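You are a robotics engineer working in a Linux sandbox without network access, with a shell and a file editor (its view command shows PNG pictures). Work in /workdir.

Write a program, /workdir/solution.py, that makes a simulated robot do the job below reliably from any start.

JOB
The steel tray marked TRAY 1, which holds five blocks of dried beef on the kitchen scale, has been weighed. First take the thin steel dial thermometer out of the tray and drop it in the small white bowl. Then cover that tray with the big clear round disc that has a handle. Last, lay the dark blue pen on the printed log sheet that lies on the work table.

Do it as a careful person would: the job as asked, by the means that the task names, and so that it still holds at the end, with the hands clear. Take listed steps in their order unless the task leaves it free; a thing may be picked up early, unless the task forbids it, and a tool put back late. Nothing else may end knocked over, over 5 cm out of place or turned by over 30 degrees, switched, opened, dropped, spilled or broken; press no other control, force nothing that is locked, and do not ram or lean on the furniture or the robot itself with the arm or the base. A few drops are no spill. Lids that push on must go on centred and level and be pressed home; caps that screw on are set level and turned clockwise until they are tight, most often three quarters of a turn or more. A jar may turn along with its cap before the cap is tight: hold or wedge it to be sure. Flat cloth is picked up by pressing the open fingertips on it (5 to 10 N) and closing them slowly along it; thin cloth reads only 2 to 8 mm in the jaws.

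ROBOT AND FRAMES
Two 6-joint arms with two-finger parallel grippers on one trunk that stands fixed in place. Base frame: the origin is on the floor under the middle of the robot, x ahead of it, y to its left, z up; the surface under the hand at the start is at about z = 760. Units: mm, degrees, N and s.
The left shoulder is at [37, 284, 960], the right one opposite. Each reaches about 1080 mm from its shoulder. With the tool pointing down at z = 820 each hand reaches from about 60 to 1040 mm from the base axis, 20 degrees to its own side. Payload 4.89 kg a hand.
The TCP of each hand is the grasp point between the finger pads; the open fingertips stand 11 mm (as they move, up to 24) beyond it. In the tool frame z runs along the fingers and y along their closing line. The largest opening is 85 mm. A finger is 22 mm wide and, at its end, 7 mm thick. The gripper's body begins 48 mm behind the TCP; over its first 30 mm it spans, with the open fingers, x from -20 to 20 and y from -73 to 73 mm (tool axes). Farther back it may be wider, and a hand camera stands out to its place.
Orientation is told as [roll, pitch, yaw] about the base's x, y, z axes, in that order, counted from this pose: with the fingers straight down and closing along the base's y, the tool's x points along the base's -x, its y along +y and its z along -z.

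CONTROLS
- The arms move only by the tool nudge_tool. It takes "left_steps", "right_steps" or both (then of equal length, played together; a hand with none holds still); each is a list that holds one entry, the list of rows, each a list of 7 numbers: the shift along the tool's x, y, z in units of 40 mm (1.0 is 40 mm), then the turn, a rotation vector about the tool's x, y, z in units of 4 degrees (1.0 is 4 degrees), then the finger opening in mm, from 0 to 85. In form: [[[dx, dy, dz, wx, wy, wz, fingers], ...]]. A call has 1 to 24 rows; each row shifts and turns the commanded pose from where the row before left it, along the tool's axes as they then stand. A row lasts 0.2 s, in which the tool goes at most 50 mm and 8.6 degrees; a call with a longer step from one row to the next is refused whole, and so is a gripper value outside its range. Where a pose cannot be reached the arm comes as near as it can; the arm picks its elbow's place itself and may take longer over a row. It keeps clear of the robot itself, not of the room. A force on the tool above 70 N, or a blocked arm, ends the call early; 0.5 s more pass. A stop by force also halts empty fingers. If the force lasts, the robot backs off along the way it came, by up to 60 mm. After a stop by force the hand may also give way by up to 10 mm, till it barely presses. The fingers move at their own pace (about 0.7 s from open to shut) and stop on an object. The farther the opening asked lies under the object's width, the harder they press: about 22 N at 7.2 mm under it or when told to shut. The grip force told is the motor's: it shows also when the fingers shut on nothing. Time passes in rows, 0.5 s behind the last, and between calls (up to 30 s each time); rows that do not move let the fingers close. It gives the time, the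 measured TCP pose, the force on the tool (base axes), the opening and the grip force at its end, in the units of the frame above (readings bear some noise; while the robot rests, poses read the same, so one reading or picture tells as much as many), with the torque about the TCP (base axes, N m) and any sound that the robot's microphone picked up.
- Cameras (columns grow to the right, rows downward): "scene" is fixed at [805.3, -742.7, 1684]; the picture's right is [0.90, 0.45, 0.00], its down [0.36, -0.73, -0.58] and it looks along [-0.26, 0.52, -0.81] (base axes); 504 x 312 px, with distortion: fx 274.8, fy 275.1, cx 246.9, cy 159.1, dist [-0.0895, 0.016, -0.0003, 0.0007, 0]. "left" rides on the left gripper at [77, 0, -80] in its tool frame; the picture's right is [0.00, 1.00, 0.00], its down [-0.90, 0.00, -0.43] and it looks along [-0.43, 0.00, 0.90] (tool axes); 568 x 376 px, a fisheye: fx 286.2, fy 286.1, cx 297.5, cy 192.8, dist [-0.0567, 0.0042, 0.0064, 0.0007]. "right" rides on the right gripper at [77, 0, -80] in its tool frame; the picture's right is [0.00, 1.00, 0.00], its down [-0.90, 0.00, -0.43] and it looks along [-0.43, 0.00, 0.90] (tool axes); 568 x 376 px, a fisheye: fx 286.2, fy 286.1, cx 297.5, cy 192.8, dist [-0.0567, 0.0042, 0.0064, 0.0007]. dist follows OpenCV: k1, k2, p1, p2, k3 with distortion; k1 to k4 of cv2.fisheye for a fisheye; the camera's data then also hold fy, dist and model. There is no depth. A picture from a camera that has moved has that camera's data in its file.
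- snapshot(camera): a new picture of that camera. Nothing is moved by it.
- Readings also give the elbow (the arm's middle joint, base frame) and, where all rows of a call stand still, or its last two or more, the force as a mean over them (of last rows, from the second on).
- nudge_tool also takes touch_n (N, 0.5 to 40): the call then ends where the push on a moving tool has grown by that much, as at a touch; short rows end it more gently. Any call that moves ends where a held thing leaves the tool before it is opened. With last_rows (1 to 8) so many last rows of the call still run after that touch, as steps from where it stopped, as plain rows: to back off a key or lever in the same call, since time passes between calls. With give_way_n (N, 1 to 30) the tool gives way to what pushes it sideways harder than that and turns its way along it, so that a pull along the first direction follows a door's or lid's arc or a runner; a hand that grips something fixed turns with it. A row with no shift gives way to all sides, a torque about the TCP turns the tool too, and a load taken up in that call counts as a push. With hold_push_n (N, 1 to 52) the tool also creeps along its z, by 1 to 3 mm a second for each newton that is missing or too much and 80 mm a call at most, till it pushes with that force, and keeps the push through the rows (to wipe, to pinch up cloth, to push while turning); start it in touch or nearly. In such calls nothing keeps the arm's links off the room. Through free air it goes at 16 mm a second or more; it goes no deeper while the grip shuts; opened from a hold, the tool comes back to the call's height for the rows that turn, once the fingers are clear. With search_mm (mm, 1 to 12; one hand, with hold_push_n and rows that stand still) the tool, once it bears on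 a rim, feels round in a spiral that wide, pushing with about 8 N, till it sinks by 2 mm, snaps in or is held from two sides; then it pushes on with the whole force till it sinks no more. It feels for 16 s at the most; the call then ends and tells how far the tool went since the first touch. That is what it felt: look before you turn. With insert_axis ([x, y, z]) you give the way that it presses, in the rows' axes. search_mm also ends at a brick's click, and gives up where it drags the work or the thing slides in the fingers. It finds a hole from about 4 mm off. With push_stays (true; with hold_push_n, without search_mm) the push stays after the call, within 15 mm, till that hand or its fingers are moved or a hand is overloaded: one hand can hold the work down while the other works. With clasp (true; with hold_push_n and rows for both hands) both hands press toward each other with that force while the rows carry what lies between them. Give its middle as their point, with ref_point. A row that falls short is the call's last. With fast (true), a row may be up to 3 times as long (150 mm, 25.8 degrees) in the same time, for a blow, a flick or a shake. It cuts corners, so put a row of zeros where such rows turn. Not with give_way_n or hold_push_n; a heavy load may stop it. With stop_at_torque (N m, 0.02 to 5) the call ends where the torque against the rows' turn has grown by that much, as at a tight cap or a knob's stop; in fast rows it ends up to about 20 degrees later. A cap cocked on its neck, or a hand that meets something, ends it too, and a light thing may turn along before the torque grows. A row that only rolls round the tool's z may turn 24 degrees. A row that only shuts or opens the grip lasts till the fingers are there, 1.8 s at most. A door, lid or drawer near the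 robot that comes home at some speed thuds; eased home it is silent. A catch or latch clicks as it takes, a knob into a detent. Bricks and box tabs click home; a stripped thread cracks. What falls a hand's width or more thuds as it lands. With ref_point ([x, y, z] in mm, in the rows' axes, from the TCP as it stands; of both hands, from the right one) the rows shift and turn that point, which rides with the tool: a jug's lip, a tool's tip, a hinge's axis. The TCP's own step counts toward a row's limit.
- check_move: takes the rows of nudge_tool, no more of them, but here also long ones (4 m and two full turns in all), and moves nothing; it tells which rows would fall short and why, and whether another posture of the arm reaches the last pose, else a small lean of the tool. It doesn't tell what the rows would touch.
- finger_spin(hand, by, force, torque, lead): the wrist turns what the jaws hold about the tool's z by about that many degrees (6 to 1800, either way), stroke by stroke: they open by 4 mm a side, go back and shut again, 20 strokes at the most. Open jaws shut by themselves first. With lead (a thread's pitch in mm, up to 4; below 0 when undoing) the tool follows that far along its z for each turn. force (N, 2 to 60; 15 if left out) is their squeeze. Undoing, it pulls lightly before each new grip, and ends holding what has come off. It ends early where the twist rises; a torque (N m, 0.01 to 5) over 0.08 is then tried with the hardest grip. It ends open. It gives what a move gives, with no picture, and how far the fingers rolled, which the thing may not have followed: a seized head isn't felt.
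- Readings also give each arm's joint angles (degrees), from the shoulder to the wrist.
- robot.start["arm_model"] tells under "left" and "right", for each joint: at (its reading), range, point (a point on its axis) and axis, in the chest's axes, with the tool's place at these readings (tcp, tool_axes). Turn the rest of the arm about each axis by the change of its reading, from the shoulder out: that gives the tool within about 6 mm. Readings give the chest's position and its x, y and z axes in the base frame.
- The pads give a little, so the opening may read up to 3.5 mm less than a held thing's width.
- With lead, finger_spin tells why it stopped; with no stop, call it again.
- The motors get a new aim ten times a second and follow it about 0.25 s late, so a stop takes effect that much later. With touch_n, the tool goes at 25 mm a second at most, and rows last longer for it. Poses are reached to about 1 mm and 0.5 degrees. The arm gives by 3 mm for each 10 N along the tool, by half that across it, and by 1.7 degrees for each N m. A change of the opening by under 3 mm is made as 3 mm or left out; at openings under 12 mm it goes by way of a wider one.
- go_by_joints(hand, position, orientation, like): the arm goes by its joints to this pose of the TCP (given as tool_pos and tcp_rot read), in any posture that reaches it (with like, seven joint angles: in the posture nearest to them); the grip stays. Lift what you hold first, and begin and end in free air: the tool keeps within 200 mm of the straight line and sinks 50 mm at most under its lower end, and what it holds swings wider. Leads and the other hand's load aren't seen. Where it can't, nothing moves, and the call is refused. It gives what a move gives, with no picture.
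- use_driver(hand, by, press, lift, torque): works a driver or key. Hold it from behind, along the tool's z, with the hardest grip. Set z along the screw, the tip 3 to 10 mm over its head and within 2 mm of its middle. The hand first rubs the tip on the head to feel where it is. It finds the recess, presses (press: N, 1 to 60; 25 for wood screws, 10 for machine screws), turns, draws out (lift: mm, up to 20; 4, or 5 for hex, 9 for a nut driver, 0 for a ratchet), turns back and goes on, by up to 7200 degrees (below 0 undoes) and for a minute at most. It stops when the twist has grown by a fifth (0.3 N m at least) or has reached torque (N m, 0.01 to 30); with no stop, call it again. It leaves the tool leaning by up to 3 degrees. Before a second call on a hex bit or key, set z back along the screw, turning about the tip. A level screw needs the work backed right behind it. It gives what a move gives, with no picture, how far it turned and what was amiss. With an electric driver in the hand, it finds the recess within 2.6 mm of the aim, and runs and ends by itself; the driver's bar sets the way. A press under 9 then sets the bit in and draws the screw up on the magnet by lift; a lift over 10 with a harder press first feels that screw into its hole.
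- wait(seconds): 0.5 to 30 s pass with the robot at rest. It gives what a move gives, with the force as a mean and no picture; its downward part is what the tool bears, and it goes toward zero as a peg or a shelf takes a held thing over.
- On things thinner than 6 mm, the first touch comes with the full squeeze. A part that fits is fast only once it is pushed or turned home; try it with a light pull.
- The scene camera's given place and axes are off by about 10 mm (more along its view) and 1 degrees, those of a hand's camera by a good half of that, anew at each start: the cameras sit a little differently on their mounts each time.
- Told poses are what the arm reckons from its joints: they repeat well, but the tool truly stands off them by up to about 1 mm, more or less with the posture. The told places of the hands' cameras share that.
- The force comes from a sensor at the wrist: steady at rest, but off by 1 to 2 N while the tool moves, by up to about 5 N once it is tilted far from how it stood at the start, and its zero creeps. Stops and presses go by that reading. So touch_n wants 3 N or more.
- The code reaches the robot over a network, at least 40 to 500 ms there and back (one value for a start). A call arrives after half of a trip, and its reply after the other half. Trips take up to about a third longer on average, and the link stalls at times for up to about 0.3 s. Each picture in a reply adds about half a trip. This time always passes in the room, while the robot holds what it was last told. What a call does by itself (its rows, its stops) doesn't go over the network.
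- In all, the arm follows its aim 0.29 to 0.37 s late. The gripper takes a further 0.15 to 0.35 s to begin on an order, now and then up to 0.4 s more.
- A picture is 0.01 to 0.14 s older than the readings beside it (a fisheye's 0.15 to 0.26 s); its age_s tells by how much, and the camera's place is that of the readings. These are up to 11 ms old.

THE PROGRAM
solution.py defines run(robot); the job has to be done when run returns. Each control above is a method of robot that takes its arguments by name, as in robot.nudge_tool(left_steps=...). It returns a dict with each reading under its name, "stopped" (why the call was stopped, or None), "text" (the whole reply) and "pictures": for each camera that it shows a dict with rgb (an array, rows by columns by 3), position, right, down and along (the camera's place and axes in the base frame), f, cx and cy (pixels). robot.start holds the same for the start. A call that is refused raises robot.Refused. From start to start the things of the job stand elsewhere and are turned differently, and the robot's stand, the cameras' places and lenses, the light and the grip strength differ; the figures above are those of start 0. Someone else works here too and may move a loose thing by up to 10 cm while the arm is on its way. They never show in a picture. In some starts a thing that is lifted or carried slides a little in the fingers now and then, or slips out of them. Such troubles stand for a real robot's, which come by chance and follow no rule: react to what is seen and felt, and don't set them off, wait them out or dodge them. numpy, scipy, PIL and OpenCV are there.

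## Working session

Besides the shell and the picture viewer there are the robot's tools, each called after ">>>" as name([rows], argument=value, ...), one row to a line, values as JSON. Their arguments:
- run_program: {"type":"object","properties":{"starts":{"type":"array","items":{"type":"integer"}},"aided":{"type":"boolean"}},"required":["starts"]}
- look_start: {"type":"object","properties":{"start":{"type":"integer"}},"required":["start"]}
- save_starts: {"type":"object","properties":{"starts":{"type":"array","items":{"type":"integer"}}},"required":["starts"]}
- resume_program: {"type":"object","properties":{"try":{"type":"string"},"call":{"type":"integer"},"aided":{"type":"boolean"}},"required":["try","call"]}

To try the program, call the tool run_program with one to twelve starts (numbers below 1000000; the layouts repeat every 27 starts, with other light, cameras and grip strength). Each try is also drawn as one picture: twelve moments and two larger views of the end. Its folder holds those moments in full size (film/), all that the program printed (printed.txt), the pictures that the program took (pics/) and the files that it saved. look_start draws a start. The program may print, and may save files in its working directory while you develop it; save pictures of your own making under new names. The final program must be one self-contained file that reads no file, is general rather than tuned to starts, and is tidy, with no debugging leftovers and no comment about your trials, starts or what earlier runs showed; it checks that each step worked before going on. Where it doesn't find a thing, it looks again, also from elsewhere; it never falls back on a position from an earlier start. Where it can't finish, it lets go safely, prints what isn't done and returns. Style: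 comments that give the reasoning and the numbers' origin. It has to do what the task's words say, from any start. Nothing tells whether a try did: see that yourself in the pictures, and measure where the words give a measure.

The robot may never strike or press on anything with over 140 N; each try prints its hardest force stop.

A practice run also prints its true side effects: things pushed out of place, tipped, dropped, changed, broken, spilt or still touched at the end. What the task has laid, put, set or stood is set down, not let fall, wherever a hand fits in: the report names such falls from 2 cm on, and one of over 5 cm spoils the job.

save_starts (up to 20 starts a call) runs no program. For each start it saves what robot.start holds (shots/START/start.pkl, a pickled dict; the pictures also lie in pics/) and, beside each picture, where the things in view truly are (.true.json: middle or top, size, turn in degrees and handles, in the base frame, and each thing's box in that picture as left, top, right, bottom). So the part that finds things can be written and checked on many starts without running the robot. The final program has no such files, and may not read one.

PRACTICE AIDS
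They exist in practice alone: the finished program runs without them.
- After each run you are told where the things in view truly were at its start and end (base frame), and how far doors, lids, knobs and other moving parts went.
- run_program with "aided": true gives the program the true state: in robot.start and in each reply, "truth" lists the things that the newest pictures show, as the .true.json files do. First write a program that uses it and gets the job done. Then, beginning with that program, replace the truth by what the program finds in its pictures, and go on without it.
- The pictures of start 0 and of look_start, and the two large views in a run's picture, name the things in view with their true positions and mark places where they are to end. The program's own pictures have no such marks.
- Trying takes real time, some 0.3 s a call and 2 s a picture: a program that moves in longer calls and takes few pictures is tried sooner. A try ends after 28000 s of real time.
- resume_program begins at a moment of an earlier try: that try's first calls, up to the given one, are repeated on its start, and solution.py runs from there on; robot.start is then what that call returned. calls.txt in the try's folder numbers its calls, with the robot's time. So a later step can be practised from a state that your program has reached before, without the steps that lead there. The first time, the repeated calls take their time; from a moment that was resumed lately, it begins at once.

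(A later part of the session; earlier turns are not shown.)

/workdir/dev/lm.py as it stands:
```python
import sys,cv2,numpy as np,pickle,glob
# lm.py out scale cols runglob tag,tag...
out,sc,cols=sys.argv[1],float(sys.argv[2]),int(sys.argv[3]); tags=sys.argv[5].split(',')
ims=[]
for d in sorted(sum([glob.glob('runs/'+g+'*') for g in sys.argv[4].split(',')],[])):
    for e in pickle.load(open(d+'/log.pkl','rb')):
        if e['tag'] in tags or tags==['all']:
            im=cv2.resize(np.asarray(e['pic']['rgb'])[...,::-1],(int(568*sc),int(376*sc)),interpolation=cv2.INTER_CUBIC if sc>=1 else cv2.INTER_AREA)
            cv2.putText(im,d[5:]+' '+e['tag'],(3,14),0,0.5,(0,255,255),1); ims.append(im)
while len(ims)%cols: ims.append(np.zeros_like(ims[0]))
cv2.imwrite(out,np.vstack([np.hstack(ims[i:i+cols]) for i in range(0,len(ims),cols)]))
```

>>> run_program(starts=[2,3,5,7,8,9], aided=true)

```text
start 2: the program ran to its end; ended at 114 s after 80 calls; force stops 0; side effects: none; picture: runs/005_start2/film.png
truly, at the start (base frame, mm): dial thermometer middle [895.0, -128.0, 819.0], turned 4.0 degrees; small bowl middle [802.0, -319.0, 794.0], turned -92.0 degrees; clear baffle disc middle [434.0, -273.0, 778.0], turned 171.0 degrees; steel tray middle [897.0, 83.0, 806.0], turned -96.0 degrees; ballpoint pen middle [595.0, 58.0, 765.0], turned -55.0 degrees; batch log sheet middle [809.0, 341.0, 760.0], its own corners [[694.0, 475.0, 760.0], [707.0, 197.0, 760.0], [923.0, 206.0, 760.0], [910.0, 485.0, 760.0]], 100% lying open; scale on key middle [788.0, 143.0, 785.0], slid to -0.0 (shut 0.0, open 2.0); tare key middle [779.0, 56.0, 785.0], slid to -0.0 (shut 0.0, open 2.0); dark beef block middle [904.0, 172.0, 807.0], turned -96.0 degrees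; kitchen scale middle [850.0, 91.0, 778.0], turned -96.0 degrees; beef and onion block middle [894.0, 71.0, 807.0], turned -96.0 degrees; baking paper liner middle [897.0, 83.0, 799.0], its own corners [[833.0, 339.0, 799.0], [781.0, -154.0, 799.0], [961.0, -173.0, 799.0], [1013.0, 321.0, 799.0]], 100% lying open; dark beef block middle [915.0, 265.0, 807.0], turned -96.0 degrees; door latch middle [985.0, 93.0, 1213.0], turned to 0.0 degrees (shut 0.0, open 90.0); beef and onion block middle [882.0, -31.0, 807.0], turned -96.0 degrees; dryer door middle [1032.0, 269.0, 1236.0], turned to 0.0 degrees (shut 0.0, open 115.0)
truly, at the end (base frame, mm): dial thermometer middle [828.0, -316.0, 808.0], turned -69.0 degrees; small bowl middle [799.0, -320.0, 794.0], turned -92.0 degrees; clear baffle disc middle [892.0, 81.0, 835.0], turned -149.0 degrees; steel tray middle [897.0, 83.0, 806.0], turned -96.0 degrees; ballpoint pen middle [747.0, 341.0, 765.0], turned -88.0 degrees; batch log sheet middle [815.0, 341.0, 760.0], its own corners [[700.0, 475.0, 760.0], [713.0, 197.0, 760.0], [929.0, 207.0, 760.0], [916.0, 485.0, 760.0]], 100% lying open; dark beef block middle [915.0, 265.0, 807.0], turned -96.0 degrees; paper clip middle [807.0, 459.0, 761.0], turned -86.0 degrees; mixing bowl middle [680.0, -610.0, 810.0], turned -90.0 degrees; scale on key middle [788.0, 143.0, 785.0], slid to -0.0 (shut 0.0, open 2.0); dark beef block middle [904.0, 172.0, 807.0], turned -96.0 degrees; kitchen scale middle [850.0, 91.0, 778.0], turned -96.0 degrees; dryer door middle [1032.0, 269.0, 1236.0], turned to 0.0 degrees (shut 0.0, open 115.0); tare key middle [779.0, 56.0, 785.0], slid to -0.0 (shut 0.0, open 2.0); baking paper liner middle [897.0, 83.0, 799.0], its own corners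 [[833.0, 339.0, 799.0], [781.0, -154.0, 799.0], [961.0, -173.0, 799.0], [1013.0, 321.0, 799.0]], 100% lying open; beef and onion block middle [894.0, 71.0, 807.0], turned -96.0 degrees
truly, parts that move: scale on key slides from 0 (shut) to 2 (open) mm: -0 at the start, -0 to -0 on the way, -0 at the end; tare key slides from 0 (shut) to 2 (open) mm: -0 at the start, -0 to -0 on the way, -0 at the end; door latch turns from 0 (shut) to 90 (open) degrees: 0 at the start, 0 to 0 on the way, 0 at the end; dryer door turns from 0 (shut) to 115 (open) degrees: 0 at the start, 0 to 0 on the way, 0 at the end; flashlight tail button slides from 0 (shut) to 2 (open) mm: -0 at the start, -0 to -0 on the way, -0 at the end
06, 0.01]
left t 63.1 at [ 433. -272.  885.] err 0.7 F [-0.2, -0.3, -6.3] w 7.6 42.6 | in hand [ 3.  2. 25.] tilt 0
left t 66.2 at [665. -94. 885.] err 0.6 F [-0.5, 0.1, -5.8] w 7.9 43.2 | in hand [ 4.  2. 30.] tilt 1
left t 70.0 at [890.  84. 886.] err 1.5 F [-0.5, 0.4, -5.4] w 7.9 42.9 | in hand [ 4.  2. 30.] tilt 0
STOP stopped in row 18 (left hand): the force on the tool changed by as much as was asked; the commanded pose now l
left t 74.3 at [891.  83. 864.] err 18.6 F [-1.1, 0.6, -4.0] w 7.9 42.9 | in hand [ 4.  2. 29.] tilt 0
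[-0.83, 0.38, -4.61] [-0.01, -0.07, -0.02]
STOP stopped in row 4 (left hand): the force on the tool changed by as much as was asked; the commanded pose now li
left t 76.8 at [891.  83. 864.] err 18.6 F [-0.9, 0.0, -4.8] w 7.9 42.7 | in hand [ 4.  2. 29.] tilt 0
[-0.81, 0.18, -4.93] [0.01, -0.11, -0.01]
STOP stopped in row 4 (left hand): the force on the tool changed by as much as was asked; the commanded pose now li
left t 79.2 at [890.  83. 864.] err 18.7 F [-0.7, -0.1, -3.5] w 7.9 42.7 | in hand [ 4.  2. 29.] tilt 0
[-0.5, -0.14, -4.62] [0.07, -0.06, -0.01]
STOP stopped in row 4 (left hand): the force on the tool changed by as much as was asked; the commanded pose now li
left t 81.6 at [891.  83. 864.] err 18.7 F [-0.4, -0.3, -4.1] w 7.9 42.8 | in hand [ 4.  2. 29.] tilt 0
[-0.19, -0.3, -5.14] [0.09, -0.02, -0.01]
left t 84.0 at [891.  84. 865.] err 1.2 F [0.1, -0.3, -0.4] w 36.0 0.1 | in hand [ 4.  2. 29.] tilt 0
MOVED jar lid [860.0, -765.0, 815.0] [855.0, -540.0, 768.0] 0 t 89.3 left at [ 637.  151. 1100.]
left t 97.8 at [596.  58. 786.] err 0.1 F [0.6, -0.5, 0.5] w 10.4 42.9 | in hand [ 1. -0. 21.] tilt 0
left t 99.0 at [595.  58. 816.] err 0.6 F [-0.2, -0.1, -0.1] w 10.4 43.0 | in hand [ 0. -0. 21.] tilt 0
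left t 102.1 at [677. 312. 816.] err 0.8 F [0.4, -0.5, -0.6] w 10.4 42.9 | in hand [ 0.  0. 21.] tilt 0
left t 103.6 at [747. 341. 816.] err 0.3 F [-0.8, 0.4, -1.1] w 10.4 43.1 | in hand [ 0.  0. 21.] tilt 0
STOP stopped in row 17 (left hand): the force on the tool changed by as much as was asked; the commanded pose now l
left t 107.9 at [747. 341. 786.] err 3.4 F [0.0, 0.2, 0.7] w 10.4 43.1 | in hand [ 0.  0. 21.] tilt 0
MOVED batch log sheet [809.0, 341.0, 760.0] [815.0, 341.0, 760.0] None t 107.9 left at [747. 341. 786.]
MOVED paper clip [801.0, 459.0, 761.0] [807.0, 459.0, 761.0] 0 t 107.9 left at [747. 341. 786.]
left t 109.3 at [747. 341. 786.] err 0.1 F [0.1, 0.1, -0.1] w 25.9 0.1 | in hand [ 0.  0. 21.] tilt 0

start 3: the program ran to its end; ended at 140 s after 84 calls; force stops 0; side effects: none; picture: runs/005_start3/film.png
truly, at the start (base frame, mm): dial thermometer middle [845.0, -128.0, 819.0], turned 4.0 degrees; small bowl middle [829.0, -337.0, 794.0], turned 11.0 degrees; clear baffle disc middle [437.0, -279.0, 778.0], turned -11.0 degrees; steel tray middle [847.0, 83.0, 806.0], turned -96.0 degrees; ballpoint pen middle [567.0, 32.0, 765.0], turned 3.0 degrees; batch log sheet middle [758.0, 341.0, 760.0], its own corners [[644.0, 475.0, 760.0], [657.0, 197.0, 760.0], [873.0, 207.0, 760.0], [860.0, 485.0, 760.0]], 100% lying open; mixing bowl middle [630.0, -610.0, 810.0], turned -90.0 degrees; scale on key middle [738.0, 143.0, 785.0], slid to -0.0 (shut 0.0, open 2.0); tare key middle [729.0, 56.0, 785.0], slid to -0.0 (shut 0.0, open 2.0); beef and onion block middle [819.0, -124.0, 807.0], turned -96.0 degrees
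truly, at the end (base frame, mm): dial thermometer middle [861.0, -341.0, 809.0], turned -30.0 degrees; small bowl middle [829.0, -337.0, 794.0], turned 10.0 degrees; clear baffle disc middle [842.0, 84.0, 835.0], turned 27.0 degrees; steel tray middle [847.0, 83.0, 806.0], turned -96.0 degrees; ballpoint pen middle [696.0, 341.0, 765.0], turned -88.0 degrees; batch log sheet middle [765.0, 342.0, 760.0], its own corners [[650.0, 475.0, 760.0], [665.0, 197.0, 760.0], [881.0, 209.0, 760.0], [865.0, 487.0, 760.0]], 100% lying open; mixing bowl middle [630.0, -610.0, 810.0], turned -90.0 degrees; dark beef block middle [865.0, 265.0, 807.0], turned -96.0 degrees; paper clip middle [756.0, 460.0, 761.0], turned -85.0 degrees; scale on key middle [738.0, 143.0, 785.0], slid to -0.0 (shut 0.0, open 2.0); dark beef block middle [854.0, 173.0, 807.0], turned -96.0 degrees; marker pen middle [749.0, -637.0, 768.0], turned 178.0 degrees; kitchen scale middle [800.0, 91.0, 778.0], turned -96.0 degrees; dryer door middle [982.0, 269.0, 1236.0], turned to 0.0 degrees (shut 0.0, open 115.0); tare key middle [729.0, 56.0, 785.0], slid to -0.0 (shut 0.0, open 2.0); baking paper liner middle [847.0, 84.0, 799.0], its own corners [[783.0, 340.0, 799.0], [731.0, -154.0, 799.0], [911.0, -173.0, 799.0], [963.0, 321.0, 799.0]], 100% lying open
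truly, parts that move: scale on key slides from 0 (shut) to 2 (open) mm: -0 at the start, -0 to -0 on the way, -0 at the end; tare key slides from 0 (shut) to 2 (open) mm: -0 at the start, -0 to -0 on the way, -0 at the end; flashlight tail button slides from 0 (shut) to 2 (open) mm: -0 at the start, -0 to -0 on the way, -0 at the end; door latch turns from 0 (shut) to 90 (open) degrees: 0 at the start, 0 to 0 on the way, 0 at the end; dryer door turns from 0 (shut) to 115 (open) degrees: 0 at the start, 0 to 0 on the way, 0 at the end
.6 | in hand [ 3.  2. 19.] tilt 0
left t 78.6 at [642. -96. 885.] err 0.3 F [0.1, 0.6, -5.6] w 7.7 30.4 | in hand [ 2.  2. 19.] tilt 0
left t 82.7 at [840.  85. 884.] err 1.6 F [-0.5, 0.0, -5.5] w 7.7 30.9 | in hand [ 3.  2. 20.] tilt 0
STOP stopped in row 24 (left hand): the force on the tool changed by as much as was asked; the commanded pose now l
left t 88.6 at [841.  85. 854.] err 9.1 F [-0.3, 0.5, -3.6] w 7.7 31.0 | in hand [ 2.  2. 19.] tilt 0
[-0.08, 0.31, -5.01] [-0.03, 0.03, -0.01]
STOP stopped in row 4 (left hand): the force on the tool changed by as much as was asked; the commanded pose now li
left t 91.4 at [841.  85. 855.] err 9.2 F [-0.2, 0.2, -3.8] w 7.7 30.8 | in hand [ 2.  2. 19.] tilt 0
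[0.12, 0.16, -4.51] [-0.02, 0.03, -0.01]
STOP stopped in row 4 (left hand): the force on the tool changed by as much as was asked; the commanded pose now li
left t 94.3 at [841.  85. 855.] err 9.4 F [0.0, -0.5, -3.6] w 7.7 30.7 | in hand [ 2.  2. 20.] tilt 0
[0.28, -0.45, -4.84] [0.06, 0.01, 0.02]
STOP stopped in row 4 (left hand): the force on the tool changed by as much as was asked; the commanded pose now li
left t 97.2 at [841.  85. 855.] err 9.4 F [0.2, 0.1, -3.5] w 7.7 30.6 | in hand [ 2.  2. 20.] tilt 0
[0.39, 0.02, -4.8] [0.01, 0.05, 0.0]
left t 100.2 at [841.  85. 855.] err 0.4 F [0.1, 0.6, 1.0] w 36.0 0.0 | in hand [ 2.  2. 20.] tilt 0
MOVED jar lid [810.0, -765.0, 815.0] [805.0, -540.0, 768.0] 0 t 106.1 left at [ 636.  149. 1100.]
MOVED ballpoint pen [567.0, 32.0, 765.0] [506.0, -34.0, 765.0] 0 t 111.7 left at [567.  32. 820.]
left t 120.8 at [506. -35. 786.] err 0.1 F [0.0, 0.4, 0.3] w 10.3 30.7 | in hand [-0. -0. 21.] tilt 1
left t 122.3 at [506. -34. 816.] err 0.5 F [-0.8, 0.6, 1.1] w 10.3 31.0 | in hand [-0.  1. 21.] tilt 1
left t 126.7 at [627. 310. 818.] err 1.8 F [-0.6, -0.1, -0.1] w 10.3 31.2 | in hand [ 1. -0. 21.] tilt 0
left t 128.4 at [696. 341. 816.] err 0.5 F [-0.2, -0.2, 0.9] w 10.3 30.9 | in hand [-0. -0. 21.] tilt 1
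STOP stopped in row 17 (left hand): the force on the tool changed by as much as was asked; the commanded pose now l
left t 133.2 at [696. 341. 786.] err 3.1 F [-0.5, 0.7, 1.5] w 10.3 30.7 | in hand [ 0. -0. 22.] tilt 1
MOVED batch log sheet [758.0, 341.0, 760.0] [765.0, 342.0, 760.0] None t 133.2 left at [696. 341. 786.]
MOVED paper clip [751.0, 459.0, 761.0] [757.0, 460.0, 761.0] 0 t 133.2 left at [696. 341. 786.]
left t 134.8 at [696. 341. 787.] err 0.1 F [-0.1, 0.5, 0.2] w 26.4 0.0 | in hand [-0. -0. 22.] tilt 0

start 5: the program ran to its end; ended at 130 s after 80 calls; force stops 0; side effects: none; picture: runs/005_start5/film.png
truly, at the start (base frame, mm): dial thermometer middle [845.0, -128.0, 819.0], turned 4.0 degrees; small bowl middle [807.0, -363.0, 794.0], turned 105.0 degrees; clear baffle disc middle [434.0, -221.0, 778.0], turned 166.0 degrees; steel tray middle [847.0, 83.0, 806.0], turned -96.0 degrees; ballpoint pen middle [517.0, 117.0, 765.0], turned 78.0 degrees; batch log sheet middle [759.0, 341.0, 760.0], its own corners [[644.0, 475.0, 760.0], [657.0, 197.0, 760.0], [873.0, 206.0, 760.0], [860.0, 485.0, 760.0]], 100% lying open; scale on key middle [738.0, 143.0, 785.0], slid to -0.0 (shut 0.0, open 2.0); tare key middle [729.0, 56.0, 785.0], slid to -0.0 (shut 0.0, open 2.0); door latch middle [935.0, 93.0, 1213.0], turned to 0.0 degrees (shut 0.0, open 90.0); dark beef block middle [854.0, 172.0, 807.0], turned -96.0 degrees; kitchen scale middle [800.0, 91.0, 778.0], turned -96.0 degrees
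truly, at the end (base frame, mm): dial thermometer middle [834.0, -359.0, 808.0], turned -116.0 degrees; small bowl middle [806.0, -363.0, 794.0], turned 106.0 degrees; clear baffle disc middle [843.0, 82.0, 835.0], turned -157.0 degrees; steel tray middle [847.0, 83.0, 806.0], turned -96.0 degrees; ballpoint pen middle [696.0, 341.0, 765.0], turned 92.0 degrees; batch log sheet middle [764.0, 341.0, 760.0], its own corners [[650.0, 476.0, 760.0], [663.0, 197.0, 760.0], [878.0, 206.0, 760.0], [866.0, 485.0, 760.0]], 100% lying open; mixing bowl middle [630.0, -610.0, 810.0], turned -90.0 degrees; dark beef block middle [865.0, 265.0, 807.0], turned -96.0 degrees; paper clip middle [757.0, 459.0, 761.0], turned -86.0 degrees; scale on key middle [738.0, 143.0, 785.0], slid to -0.0 (shut 0.0, open 2.0); dark beef block middle [854.0, 172.0, 807.0], turned -96.0 degrees; kitchen scale middle [800.0, 91.0, 778.0], turned -96.0 degrees; tare key middle [729.0, 56.0, 785.0], slid to -0.0 (shut 0.0, open 2.0); dryer door middle [982.0, 269.0, 1236.0], turned to 0.0 degrees (shut 0.0, open 115.0); baking paper liner middle [847.0, 83.0, 799.0], its own corners [[783.0, 339.0, 799.0], [731.0, -154.0, 799.0], [911.0, -173.0, 799.0], [963.0, 321.0, 799.0]], 100% lying open; jar lid middle [805.0, -540.0, 768.0], turned -90.0 degrees
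truly, parts that move: scale on key slides from 0 (shut) to 2 (open) mm: -0 at the start, -0 to -0 on the way, -0 at the end; tare key slides from 0 (shut) to 2 (open) mm: -0 at the start, -0 to -0 on the way, -0 at the end; door latch turns from 0 (shut) to 90 (open) degrees: 0 at the start, 0 to 0 on the way, 0 at the end; flashlight tail button slides from 0 (shut) to 2 (open) mm: -0 at the start, -0 to -0 on the way, -0 at the end; dryer door turns from 0 (shut) to 115 (open) degrees: 0 at the start, 0 to 0 on the way, 0 at the end
5] [0.06, 0.03, 0.01]
left t 71.3 at [ 432. -220.  886.] err 0.9 F [-0.7, -1.2, -5.2] w 7.5 29.8 | in hand [ 2.  2. 21.] tilt 0
left t 74.7 at [639. -68. 886.] err 0.3 F [0.0, -1.1, -5.0] w 7.5 30.4 | in hand [ 1.  2. 20.] tilt 0
left t 78.4 at [840.  83. 886.] err 0.7 F [-0.1, -0.8, -5.2] w 7.5 30.4 | in hand [ 2.  2. 20.] tilt 0
STOP stopped in row 24 (left hand): the force on the tool changed by as much as was asked; the commanded pose now l
left t 84.7 at [841.  83. 855.] err 9.4 F [-0.2, -0.6, -4.3] w 7.5 29.7 | in hand [ 2.  2. 20.] tilt 0
[0.09, -0.7, -4.93] [0.12, 0.04, 0.06]
STOP stopped in row 4 (left hand): the force on the tool changed by as much as was asked; the commanded pose now li
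left t 87.4 at [840.  83. 855.] err 9.3 F [-0.4, -0.7, -3.8] w 7.5 30.4 | in hand [ 1.  3. 20.] tilt 0
[-0.19, -0.55, -4.67] [0.1, 0.0, 0.07]
STOP stopped in row 4 (left hand): the force on the tool changed by as much as was asked; the commanded pose now li
left t 90.2 at [841.  83. 855.] err 9.4 F [-0.2, -0.9, -4.0] w 7.5 29.5 | in hand [ 2.  2. 20.] tilt 0
[0.11, -0.92, -4.53] [0.17, 0.02, 0.06]
STOP stopped in row 4 (left hand): the force on the tool changed by as much as was asked; the commanded pose now li
left t 92.9 at [841.  83. 855.] err 9.3 F [-0.4, -0.8, -3.0] w 7.5 29.6 | in hand [ 2.  3. 20.] tilt 0
[0.05, -1.11, -4.32] [0.18, 0.06, 0.06]
left t 95.8 at [841.  83. 855.] err 0.4 F [0.3, -0.9, 0.3] w 36.0 0.0 | in hand [ 1.  1. 20.] tilt 0
MOVED jar lid [810.0, -765.0, 815.0] [805.0, -540.0, 768.0] 0 t 101.8 left at [ 636.  149. 1101.]
left t 112.9 at [518. 116. 786.] err 0.1 F [0.5, -1.1, 0.8] w 10.5 29.3 | in hand [ 1. -1. 21.] tilt 1
left t 114.3 at [518. 116. 816.] err 0.4 F [-0.2, -0.9, 0.0] w 10.5 29.8 | in hand [ 0. -1. 21.] tilt 1
left t 117.3 at [628. 311. 817.] err 1.1 F [0.0, -1.3, 0.1] w 10.5 28.9 | in hand [-0. -1. 21.] tilt 1
left t 119.0 at [697. 340. 816.] err 0.8 F [0.2, -0.2, 0.8] w 10.5 30.2 | in hand [-0. -1. 21.] tilt 1
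STOP stopped in row 17 (left hand): the force on the tool changed by as much as was asked; the commanded pose now l
left t 123.6 at [697. 341. 786.] err 3.3 F [0.3, -0.7, 1.9] w 10.5 30.3 | in hand [ 0. -1. 21.] tilt 1
MOVED batch log sheet [759.0, 341.0, 760.0] [765.0, 341.0, 760.0] None t 123.6 left at [697. 341. 786.]
MOVED paper clip [751.0, 459.0, 761.0] [757.0, 459.0, 761.0] 0 t 123.6 left at [697. 341. 786.]
left t 125.1 at [696. 341. 786.] err 0.1 F [0.4, -0.8, 0.8] w 26.5 0.1 | in hand [ 0. -1. 21.] tilt 0

start 7: the program ran to its end; ended at 155 s after 84 calls; force stops 0; side effects: none; picture: runs/005_start7/film.png
truly, at the start (base frame, mm): dial thermometer middle [845.0, -128.0, 819.0], turned 4.0 degrees; small bowl middle [660.0, -351.0, 794.0], turned 180.0 degrees; clear baffle disc middle [362.0, -166.0, 778.0], turned -6.0 degrees; steel tray middle [847.0, 83.0, 806.0], turned -96.0 degrees; ballpoint pen middle [565.0, 41.0, 765.0], turned 100.0 degrees; batch log sheet middle [759.0, 341.0, 760.0], its own corners [[644.0, 475.0, 760.0], [657.0, 197.0, 760.0], [873.0, 206.0, 760.0], [860.0, 485.0, 760.0]], 100% lying open; scale on key middle [738.0, 143.0, 785.0], slid to -0.0 (shut 0.0, open 2.0); tare key middle [729.0, 56.0, 785.0], slid to -0.0 (shut 0.0, open 2.0); beef and onion block middle [819.0, -124.0, 807.0], turned -96.0 degrees; kitchen scale middle [800.0, 91.0, 778.0], turned -96.0 degrees; dark beef block middle [854.0, 172.0, 807.0], turned -96.0 degrees; dark beef block middle [865.0, 265.0, 807.0], turned -96.0 degrees; beef and onion block middle [844.0, 71.0, 807.0], turned -96.0 degrees; baking paper liner middle [847.0, 83.0, 799.0], its own corners [[783.0, 339.0, 799.0], [731.0, -154.0,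 799.0], [911.0, -173.0, 799.0], [963.0, 321.0, 799.0]], 100% lying open; beef and onion block middle [832.0, -31.0, 807.0], turned -96.0 degrees; paper clip middle [751.0, 459.0, 761.0], turned -86.0 degrees
truly, at the end (base frame, mm): dial thermometer middle [661.0, -350.0, 807.0], turned -84.0 degrees; small bowl middle [660.0, -351.0, 794.0], turned 180.0 degrees; clear baffle disc middle [843.0, 82.0, 835.0], turned 32.0 degrees; steel tray middle [847.0, 83.0, 806.0], turned -96.0 degrees; ballpoint pen middle [697.0, 341.0, 765.0], turned 92.0 degrees; batch log sheet middle [759.0, 341.0, 760.0], its own corners [[644.0, 475.0, 760.0], [657.0, 197.0, 760.0], [873.0, 206.0, 760.0], [860.0, 485.0, 760.0]], 100% lying open; mixing bowl middle [630.0, -610.0, 810.0], turned -90.0 degrees; dark beef block middle [865.0, 265.0, 807.0], turned -96.0 degrees; paper clip middle [751.0, 459.0, 761.0], turned -86.0 degrees; scale on key middle [738.0, 143.0, 785.0], slid to -0.0 (shut 0.0, open 2.0); dark beef block middle [854.0, 172.0, 807.0], turned -96.0 degrees; marker pen middle [749.0, -637.0, 768.0], turned 178.0 degrees; kitchen scale middle [800.0, 91.0, 778.0], turned -96.0 degrees; marker cap middle [747.0, -687.0, 768.0], turned 177.0 degrees; dryer door middle [982.0, 269.0, 1236.0], turned to 0.0 degrees (shut 0.0, open 115.0); tare key middle [729.0, 56.0, 785.0], slid to -0.0 (shut 0.0, open 2.0)
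truly, parts that move: scale on key slides from 0 (shut) to 2 (open) mm: -0 at the start, -0 to -0 on the way, -0 at the end; tare key slides from 0 (shut) to 2 (open) mm: -0 at the start, -0 to -0 on the way, -0 at the end; door latch turns from 0 (shut) to 90 (open) degrees: 0 at the start, 0 to 0 on the way, 0 at the end; dryer door turns from 0 (shut) to 115 (open) degrees: 0 at the start, 0 to 0 on the way, 0 at the end; flashlight tail button slides from 0 (shut) to 2 (open) mm: -0 at the start, -0 to -0 on the way, -0 at the end
9.3 at [ 361. -165.  818.] err 0.4 F [0.3, -0.2, -4.8] w 7.5 34.7 | in hand [ 1.  1. 20.] tilt 0
[0.28, 0.01, -4.9] [0.0, 0.04, -0.01]
left t 83.3 at [ 361. -164.  886.] err 0.2 F [-0.1, 0.1, -4.9] w 7.5 35.1 | in hand [ 1.  2. 21.] tilt 0
left t 87.2 at [603. -40. 886.] err 0.3 F [0.3, -0.6, -4.7] w 7.5 34.7 | in hand [ 1.  2. 20.] tilt 0
left t 91.7 at [840.  83. 886.] err 1.0 F [0.3, -0.1, -4.6] w 7.5 34.8 | in hand [ 1.  2. 20.] tilt 0
STOP stopped in row 24 (left hand): the force on the tool changed by as much as was asked; the commanded pose now l
left t 98.3 at [840.  84. 855.] err 8.6 F [0.2, 0.0, -3.3] w 7.5 34.4 | in hand [ 1.  2. 20.] tilt 0
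[0.3, -0.19, -4.45] [0.04, 0.06, 0.04]
STOP stopped in row 4 (left hand): the force on the tool changed by as much as was asked; the commanded pose now li
left t 101.3 at [840.  84. 855.] err 8.7 F [0.6, 0.1, -4.3] w 7.5 34.4 | in hand [ 1.  1. 20.] tilt 0
[0.3, 0.03, -4.5] [0.02, 0.07, 0.03]
STOP stopped in row 4 (left hand): the force on the tool changed by as much as was asked; the commanded pose now li
left t 104.5 at [841.  84. 855.] err 8.6 F [0.0, -0.1, -3.9] w 7.5 35.0 | in hand [ 1.  2. 20.] tilt 0
[0.03, -0.08, -4.35] [0.01, 0.04, 0.02]
STOP stopped in row 4 (left hand): the force on the tool changed by as much as was asked; the commanded pose now li
left t 107.7 at [840.  83. 855.] err 8.6 F [0.0, 0.3, -3.9] w 7.5 34.3 | in hand [ 2.  1. 20.] tilt 0
[0.1, 0.26, -4.63] [-0.02, 0.06, -0.01]
left t 111.0 at [841.  83. 855.] err 0.4 F [-0.1, 0.1, 0.5] w 36.0 0.0 | in hand [ 1.  1. 20.] tilt 0
MOVED jar lid [810.0, -765.0, 815.0] [805.0, -540.0, 768.0] 0 t 117.8 left at [ 638.  149. 1101.]
MOVED ballpoint pen [565.0, 41.0, 765.0] [525.0, 82.0, 765.0] 0 t 124.4 left at [565.  40. 819.]
left t 134.7 at [526.  82. 786.] err 0.2 F [0.2, -0.1, 0.6] w 10.4 33.7 | in hand [-0. -0. 21.] tilt 0
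left t 136.3 at [526.  83. 816.] err 1.1 F [0.5, 0.0, -0.7] w 10.4 34.5 | in hand [-0.  0. 21.] tilt 0
left t 140.0 at [626. 311. 816.] err 1.1 F [0.4, -0.5, 0.2] w 10.4 34.4 | in hand [ 0. -0. 22.] tilt 1
left t 141.9 at [698. 341. 816.] err 0.7 F [0.2, 0.5, 0.1] w 10.4 34.3 | in hand [ 0.  0. 21.] tilt 1
STOP stopped in row 17 (left hand): the force on the tool changed by as much as was asked; the commanded pose now l
left t 147.0 at [697. 340. 786.] err 3.3 F [0.5, -0.3, 1.2] w 10.4 35.1 | in hand [ 0. -0. 21.] tilt 0
left t 148.7 at [697. 341. 787.] err 0.2 F [0.5, 0.0, 0.2] w 26.4 0.0 | in hand [ 0. -0. 22.] tilt 0

start 8: the program ran to its end; ended at 141 s after 84 calls; force stops 0; side effects: none; picture: runs/005_start8/film.png
truly, at the start (base frame, mm): dial thermometer middle [845.0, -78.0, 819.0], turned 4.0 degrees; small bowl middle [891.0, -300.0, 794.0], turned 113.0 degrees; clear baffle disc middle [401.0, -121.0, 778.0], turned -85.0 degrees; steel tray middle [847.0, 133.0, 806.0], turned -96.0 degrees; ballpoint pen middle [557.0, 254.0, 765.0], turned 22.0 degrees; batch log sheet middle [759.0, 391.0, 760.0], its own corners [[644.0, 525.0, 760.0], [657.0, 247.0, 760.0], [873.0, 256.0, 760.0], [860.0, 535.0, 760.0]], 100% lying open; scale on key middle [738.0, 193.0, 785.0], slid to -0.0 (shut 0.0, open 2.0); tare key middle [729.0, 106.0, 785.0], slid to -0.0 (shut 0.0, open 2.0); kitchen scale middle [800.0, 141.0, 778.0], turned -96.0 degrees; dark beef block middle [854.0, 222.0, 807.0], turned -96.0 degrees; beef and onion block middle [844.0, 121.0, 807.0], turned -96.0 degrees; baking paper liner middle [847.0, 133.0, 799.0], its own corners [[783.0, 389.0, 799.0], [731.0, -104.0, 799.0], [911.0, -123.0, 799.0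], [963.0, 371.0, 799.0]], 100% lying open; dark beef block middle [865.0, 315.0, 807.0], turned -96.0 degrees
truly, at the end (base frame, mm): dial thermometer middle [917.0, -297.0, 808.0], turned -68.0 degrees; small bowl middle [889.0, -300.0, 794.0], turned 113.0 degrees; clear baffle disc middle [842.0, 132.0, 835.0], turned -46.0 degrees; steel tray middle [847.0, 133.0, 806.0], turned -96.0 degrees; ballpoint pen middle [697.0, 391.0, 765.0], turned 92.0 degrees; batch log sheet middle [761.0, 391.0, 760.0], its own corners [[647.0, 525.0, 760.0], [660.0, 247.0, 760.0], [876.0, 257.0, 760.0], [862.0, 536.0, 760.0]], 100% lying open; mixing bowl middle [630.0, -560.0, 810.0], turned -90.0 degrees; dark beef block middle [865.0, 315.0, 807.0], turned -96.0 degrees; paper clip middle [753.0, 509.0, 761.0], turned -86.0 degrees; scale on key middle [738.0, 193.0, 785.0], slid to -0.0 (shut 0.0, open 2.0); dark beef block middle [854.0, 222.0, 807.0], turned -96.0 degrees; scoop middle [615.0, -725.0, 781.0], turned 0.0 degrees; kitchen scale middle [800.0, 141.0, 778.0], turned -96.0 degrees; dryer door middle [982.0, 319.0, 1236.0], turned to 0.0 degrees (shut 0.0, open 115.0); baking paper liner middle [847.0, 133.0, 799.0], its own corners [[783.0, 389.0, 799.0], [731.0, -104.0, 799.0], [911.0, -123.0, 799.0], [963.0, 371.0, 799.0]], 100% lying open; tare key middle [729.0, 106.0, 785.0], slid to -0.0 (shut 0.0, open 2.0)
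truly, parts that move: scale on key slides from 0 (shut) to 2 (open) mm: -0 at the start, -0 to -0 on the way, -0 at the end; tare key slides from 0 (shut) to 2 (open) mm: -0 at the start, -0 to -0 on the way, -0 at the end; door latch turns from 0 (shut) to 90 (open) degrees: 0 at the start, 0 to 0 on the way, 0 at the end; flashlight tail button slides from 0 (shut) to 2 (open) mm: -0 at the start, -0 to -0 on the way, -0 at the end; dryer door turns from 0 (shut) to 115 (open) degrees: 0 at the start, 0 to 0 on the way, 0 at the end
, -0.06, 0.01]
left t 80.3 at [ 421. -175.  885.] err 0.5 F [-0.2, -0.2, -6.2] w 7.6 22.2 | in hand [ 2. -1. 19.] tilt 0
left t 83.9 at [633. -22. 883.] err 2.0 F [-0.3, -0.8, -5.1] w 7.6 21.7 | in hand [ 3. -0. 19.] tilt 0
left t 87.9 at [840. 133. 884.] err 0.7 F [-0.7, -1.4, -5.7] w 7.6 21.7 | in hand [ 2. -1. 19.] tilt 0
STOP stopped in row 24 (left hand): the force on the tool changed by as much as was asked; the commanded pose now l
left t 94.2 at [839. 133. 854.] err 8.8 F [-0.8, -0.8, -4.9] w 7.6 22.1 | in hand [ 2. -0. 19.] tilt 0
[-0.62, -0.59, -5.66] [0.07, -0.08, 0.03]
STOP stopped in row 4 (left hand): the force on the tool changed by as much as was asked; the commanded pose now li
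left t 97.1 at [840. 133. 854.] err 8.8 F [-0.8, -0.2, -5.2] w 7.6 22.1 | in hand [ 3. -1. 19.] tilt 0
[-0.6, -0.25, -5.53] [0.3, 0.01, -0.02]
STOP stopped in row 3 (left hand): the force on the tool changed by as much as was asked; the commanded pose now li
left t 99.9 at [839. 133. 854.] err 8.9 F [-0.7, -0.3, -4.2] w 7.6 21.7 | in hand [ 2. -0. 19.] tilt 0
[-0.41, -0.36, -5.28] [0.06, -0.07, 0.02]
STOP stopped in row 4 (left hand): the force on the tool changed by as much as was asked; the commanded pose now li
left t 102.7 at [840. 133. 854.] err 8.8 F [-1.0, -0.6, -3.5] w 7.6 21.8 | in hand [ 3. -0. 19.] tilt 0
[-0.62, -0.6, -5.2] [0.1, -0.09, 0.04]
left t 105.6 at [840. 133. 854.] err 0.3 F [-0.7, -0.4, -0.2] w 36.1 0.1 | in hand [ 2. -1. 19.] tilt 0
MOVED jar lid [805.0, -490.0, 768.0] [810.0, -715.0, 815.0] 0 t 114.5 left at [556. 256. 896.]
left t 122.2 at [557. 254. 786.] err 0.1 F [-0.5, 0.2, 0.0] w 10.3 22.2 | in hand [ 0.  0. 21.] tilt 0
left t 123.8 at [558. 254. 817.] err 0.6 F [-0.1, 0.0, -0.6] w 10.3 22.0 | in hand [ 0.  0. 21.] tilt 0
left t 127.2 at [627. 360. 816.] err 0.9 F [-0.3, -0.6, -0.8] w 10.3 21.9 | in hand [ 0.  0. 22.] tilt 1
left t 129.0 at [697. 391. 816.] err 0.5 F [-0.5, -0.5, -0.1] w 10.3 21.9 | in hand [ 0.  0. 21.] tilt 0
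STOP stopped in row 17 (left hand): the force on the tool changed by as much as was asked; the commanded pose now l
left t 133.8 at [697. 391. 786.] err 3.2 F [-0.6, -0.3, 0.3] w 10.3 21.8 | in hand [ 0. -0. 21.] tilt 0
MOVED jar lid [810.0, -715.0, 815.0] [805.0, -490.0, 768.0] 0 t 133.8 left at [697. 391. 786.]
left t 135.3 at [697. 391. 786.] err 0.0 F [-0.4, -0.3, -0.3] w 26.2 0.2 | in hand [ 0. -0. 21.] tilt 0
MOVED jar lid [805.0, -490.0, 768.0] [810.0, -715.0, 815.0] 0 t 140.7 left at [ 698.  391. 1018.]

start 9: the program ran to its end; ended at 117 s after 84 calls; force stops 0; side effects: none; picture: runs/005_start9/film.png
truly, at the start (base frame, mm): dial thermometer middle [845.0, -128.0, 819.0], turned 4.0 degrees; small bowl middle [916.0, -335.0, 794.0], turned 178.0 degrees; clear baffle disc middle [454.0, -171.0, 778.0], turned 10.0 degrees; steel tray middle [847.0, 83.0, 806.0], turned -96.0 degrees; ballpoint pen middle [555.0, 216.0, 765.0], turned -90.0 degrees; batch log sheet middle [759.0, 341.0, 760.0], its own corners [[644.0, 475.0, 760.0], [657.0, 197.0, 760.0], [873.0, 206.0, 760.0], [860.0, 485.0, 760.0]], 100% lying open; scale on key middle [738.0, 143.0, 785.0], slid to -0.0 (shut 0.0, open 2.0); beef and onion block middle [819.0, -124.0, 807.0], turned -96.0 degrees; tare key middle [729.0, 56.0, 785.0], slid to -0.0 (shut 0.0, open 2.0); dark beef block middle [854.0, 172.0, 807.0], turned -96.0 degrees; beef and onion block middle [832.0, -31.0, 807.0], turned -96.0 degrees; dark beef block middle [865.0, 265.0, 807.0], turned -96.0 degrees; kitchen scale middle [800.0, 91.0, 778.0], turned -96.0 degrees; beef and onion block middle [844.0, 71.0, 807.0], turned -96.0 degrees; baking paper liner middle [847.0,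 83.0, 799.0], its own corners [[783.0, 339.0, 799.0], [731.0, -154.0, 799.0], [911.0, -173.0, 799.0], [963.0, 321.0, 799.0]], 100% lying open; door latch middle [935.0, 93.0, 1213.0], turned to 0.0 degrees (shut 0.0, open 90.0)
truly, at the end (base frame, mm): dial thermometer middle [941.0, -342.0, 808.0], turned -63.0 degrees; small bowl middle [913.0, -336.0, 794.0], turned 178.0 degrees; clear baffle disc middle [841.0, 84.0, 835.0], turned 42.0 degrees; steel tray middle [847.0, 83.0, 806.0], turned -96.0 degrees; ballpoint pen middle [697.0, 342.0, 765.0], turned -88.0 degrees; batch log sheet middle [759.0, 341.0, 760.0], its own corners [[644.0, 475.0, 760.0], [657.0, 197.0, 760.0], [873.0, 206.0, 760.0], [860.0, 485.0, 760.0]], 100% lying open; dark beef block middle [865.0, 265.0, 807.0], turned -96.0 degrees; mixing bowl middle [630.0, -610.0, 810.0], turned -90.0 degrees; paper clip middle [751.0, 459.0, 761.0], turned -87.0 degrees; scale on key middle [738.0, 143.0, 785.0], slid to -0.0 (shut 0.0, open 2.0); dark beef block middle [854.0, 172.0, 807.0], turned -96.0 degrees; kitchen scale middle [800.0, 91.0, 778.0], turned -96.0 degrees; dryer door middle [982.0, 269.0, 1236.0], turned to 0.0 degrees (shut 0.0, open 115.0); tare key middle [729.0, 56.0, 785.0], slid to -0.0 (shut 0.0, open 2.0); baking paper liner middle [847.0, 83.0, 799.0], its own corners [[783.0, 339.0, 799.0], [731.0, -154.0, 799.0], [911.0, -173.0, 799.0], [963.0, 321.0, 799.0]], 100% lying open; jar lid middle [805.0, -540.0, 768.0], turned -90.0 degrees
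truly, parts that move: scale on key slides from 0 (shut) to 2 (open) mm: -0 at the start, -0 to -0 on the way, -0 at the end; tare key slides from 0 (shut) to 2 (open) mm: -0 at the start, -0 to -0 on the way, -0 at the end; door latch turns from 0 (shut) to 90 (open) degrees: 0 at the start, 0 to 0 on the way, 0 at the end; dryer door turns from 0 (shut) to 115 (open) degrees: 0 at the start, 0 to 0 on the way, 0 at the end; flashlight tail button slides from 0 (shut) to 2 (open) mm: -0 at the start, -0 to -0 on the way, -0 at the end
8.] err 0.1 F [-0.6, 1.0, 0.2] w 7.6 20.4 | in hand [ 0.  2. 20.] tilt 0
left t 60.3 at [ 453. -170.  817.] err 0.6 F [-0.3, 0.4, -5.9] w 7.6 20.7 | in hand [ 1.  2. 20.] tilt 0
[-0.13, 0.28, -5.85] [-0.02, -0.01, -0.03]
left t 63.5 at [ 452. -170.  886.] err 0.3 F [0.1, 0.1, -6.2] w 7.6 21.2 | in hand [ 0.  2. 20.] tilt 0
left t 66.3 at [648. -43. 885.] err 0.9 F [-0.8, -0.3, -5.5] w 7.6 19.9 | in hand [ 1.  2. 20.] tilt 0
left t 69.5 at [839.  83. 884.] err 1.2 F [0.0, 0.7, -5.7] w 7.6 20.9 | in hand [ 1.  2. 20.] tilt 0
STOP stopped in row 23 (left hand): the force on the tool changed by as much as was asked; the commanded pose now l
left t 74.8 at [839.  84. 855.] err 9.2 F [-0.4, 0.1, -4.5] w 7.6 20.5 | in hand [ 0.  3. 20.] tilt 0
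[-0.33, 0.13, -5.1] [0.0, -0.03, 0.01]
STOP stopped in row 4 (left hand): the force on the tool changed by as much as was asked; the commanded pose now li
left t 77.2 at [839.  84. 855.] err 9.2 F [-0.6, 0.4, -4.4] w 7.6 21.0 | in hand [ 0.  2. 20.] tilt 0
[-0.39, 0.53, -5.37] [-0.06, -0.07, -0.01]
STOP stopped in row 4 (left hand): the force on the tool changed by as much as was asked; the commanded pose now li
left t 79.7 at [840.  84. 855.] err 9.2 F [-0.6, 0.6, -4.8] w 7.6 21.2 | in hand [ 0.  3. 20.] tilt 0
[-0.21, 0.62, -4.66] [-0.1, -0.08, -0.01]
STOP stopped in row 4 (left hand): the force on the tool changed by as much as was asked; the commanded pose now li
left t 82.1 at [839.  84. 855.] err 9.2 F [-0.3, 0.9, -2.1] w 7.6 20.8 | in hand [-0.  2. 20.] tilt 0
[-0.68, 0.65, -2.77] [-0.1, -0.08, -0.01]
left t 84.5 at [839.  84. 855.] err 0.0 F [-0.3, 0.5, -0.1] w 36.3 0.0 | in hand [-0.  2. 20.] tilt 0
MOVED ballpoint pen [555.0, 216.0, 765.0] [577.0, 301.0, 765.0] 0 t 94.7 left at [555. 216. 820.]
left t 101.9 at [577. 301. 785.] err 0.0 F [0.1, 0.2, 0.3] w 10.5 21.1 | in hand [ 0. -0. 20.] tilt 0
left t 103.2 at [577. 301. 815.] err 0.2 F [0.2, 0.2, -0.7] w 10.5 20.6 | in hand [ 0. -0. 20.] tilt 0
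left t 104.6 at [627. 311. 816.] err 0.5 F [-0.3, -0.1, -0.8] w 10.5 20.4 | in hand [ 0.  0. 21.] tilt 0
left t 106.1 at [698. 341. 815.] err 0.6 F [0.3, 0.0, -0.1] w 10.5 20.5 | in hand [ 1.  0. 20.] tilt 0
STOP stopped in row 17 (left hand): the force on the tool changed by as much as was asked; the commanded pose now l
left t 110.3 at [698. 341. 786.] err 3.4 F [0.4, 0.3, 0.7] w 10.5 20.9 | in hand [ 1. -0. 20.] tilt 0
left t 112.0 at [698. 341. 786.] err 0.1 F [0.3, 0.1, -0.1] w 26.5 0.0 | in hand [ 1. -0. 21.] tilt 0
```

```bash
cd /workdir; for d in runs/005*; do echo $d; grep -h -E "VARIANT|IN BOWL|MOVED (small|clear|dial)" $d/printed.txt; grep -h "^right" $d/printed.txt | sed -n '1p;4p'|cut -c1-140; done; python3 dev/lm.py view/a.png 0.75 4 005 th1,bowl3
```

```text
runs/005_start2
VARIANT 0 812 53
MOVED small bowl [802.0, -319.0, 794.0] [799.0, -320.0, 794.0] 0 t 39.7 right at [ 750. -326.  842.]
IN BOWL [29.  4. 14.] 117 [765.0, 852.0]
right t 29.9 at [ 900. -186.  848.] err 0.1 F [-0.1, -0.4, 0.8] w 7.2 43.1 | in hand [ 1. 57. 28.] tilt 91
right t 38.3 at [ 750. -326.  842.] err 1.3 F [-0.6, -0.6, 0.3] w 7.2 43.2 | in hand [ 1. 57. 28.] tilt 91
runs/005_start3
VARIANT 6 816 55
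IN BOWL [32. -4. 15.] 117 [763.0, 855.0]
right t 36.2 at [ 849. -185.  849.] err 0.0 F [0.2, 0.0, 0.0] w 7.2 30.9 | in hand [ 0. 57. 30.] tilt 91
right t 45.8 at [ 777. -343.  846.] err 0.7 F [0.2, 0.2, 0.2] w 7.2 30.6 | in hand [ 1. 57. 30.] tilt 85
runs/005_start5
VARIANT 0 812 53
MOVED dial thermometer [811.0, -361.0, 809.0] [834.0, -359.0, 808.0] 117 t 47.2 right at [ 754. -366.  901.]
IN BOWL [28.  4. 14.] 117 [762.0, 855.0]
right t 34.5 at [ 849. -186.  847.] err 0.1 F [-0.2, 0.1, -0.4] w 7.1 29.8 | in hand [ 1. 58. 28.] tilt 90
right t 43.8 at [ 754. -367.  841.] err 0.4 F [-0.6, -0.1, 0.6] w 7.1 29.8 | in hand [ 1. 58. 28.] tilt 91
runs/005_start7
VARIANT 12 820 57.4
IN BOWL [ 1.  1. 13.] 83 [785.0, 829.0]
right t 40.6 at [ 849. -186.  848.] err 0.1 F [-0.6, -0.2, 0.3] w 7.2 34.8 | in hand [ 0. 57. 30.] tilt 91
right t 51.2 at [ 609. -357.  849.] err 0.8 F [0.9, 0.1, 0.6] w 7.2 35.0 | in hand [ 1. 57. 29.] tilt 79
runs/005_start8
VARIANT 0 812 53
MOVED dial thermometer [893.0, -299.0, 810.0] [917.0, -297.0, 808.0] 117 t 50.6 right at [ 839. -308.  901.]
IN BOWL [28.  3. 14.] 117 [765.0, 852.0]
MOVED clear baffle disc [401.0, -121.0, 778.0] [422.0, -176.0, 778.0] 0 t 66.2 left at [ 396. -113.  834.]
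right t 37.0 at [ 849. -136.  848.] err 0.1 F [-0.2, 0.0, -0.1] w 7.2 21.8 | in hand [ 1. 57. 29.] tilt 91
right t 46.9 at [ 839. -307.  841.] err 0.4 F [0.1, 0.1, -0.3] w 7.2 22.2 | in hand [ 1. 57. 28.] tilt 91
runs/005_start9
VARIANT 0 812 53
MOVED small bowl [916.0, -335.0, 794.0] [913.0, -336.0, 794.0] 0 t 39.6 right at [ 863. -340.  841.]
MOVED dial thermometer [917.0, -335.0, 812.0] [941.0, -342.0, 808.0] 117 t 41.3 right at [ 863. -341.  901.]
IN BOWL [28. -6. 14.] 117 [762.0, 854.0]
right t 29.8 at [ 849. -186.  848.] err 0.0 F [0.3, 0.2, 1.1] w 7.1 21.2 | in hand [ 0. 58. 29.] tilt 90
right t 38.3 at [ 863. -340.  841.] err 0.4 F [0.5, -0.7, 0.7] w 7.1 21.0 | in hand [ 1. 57. 29.] tilt 91
```

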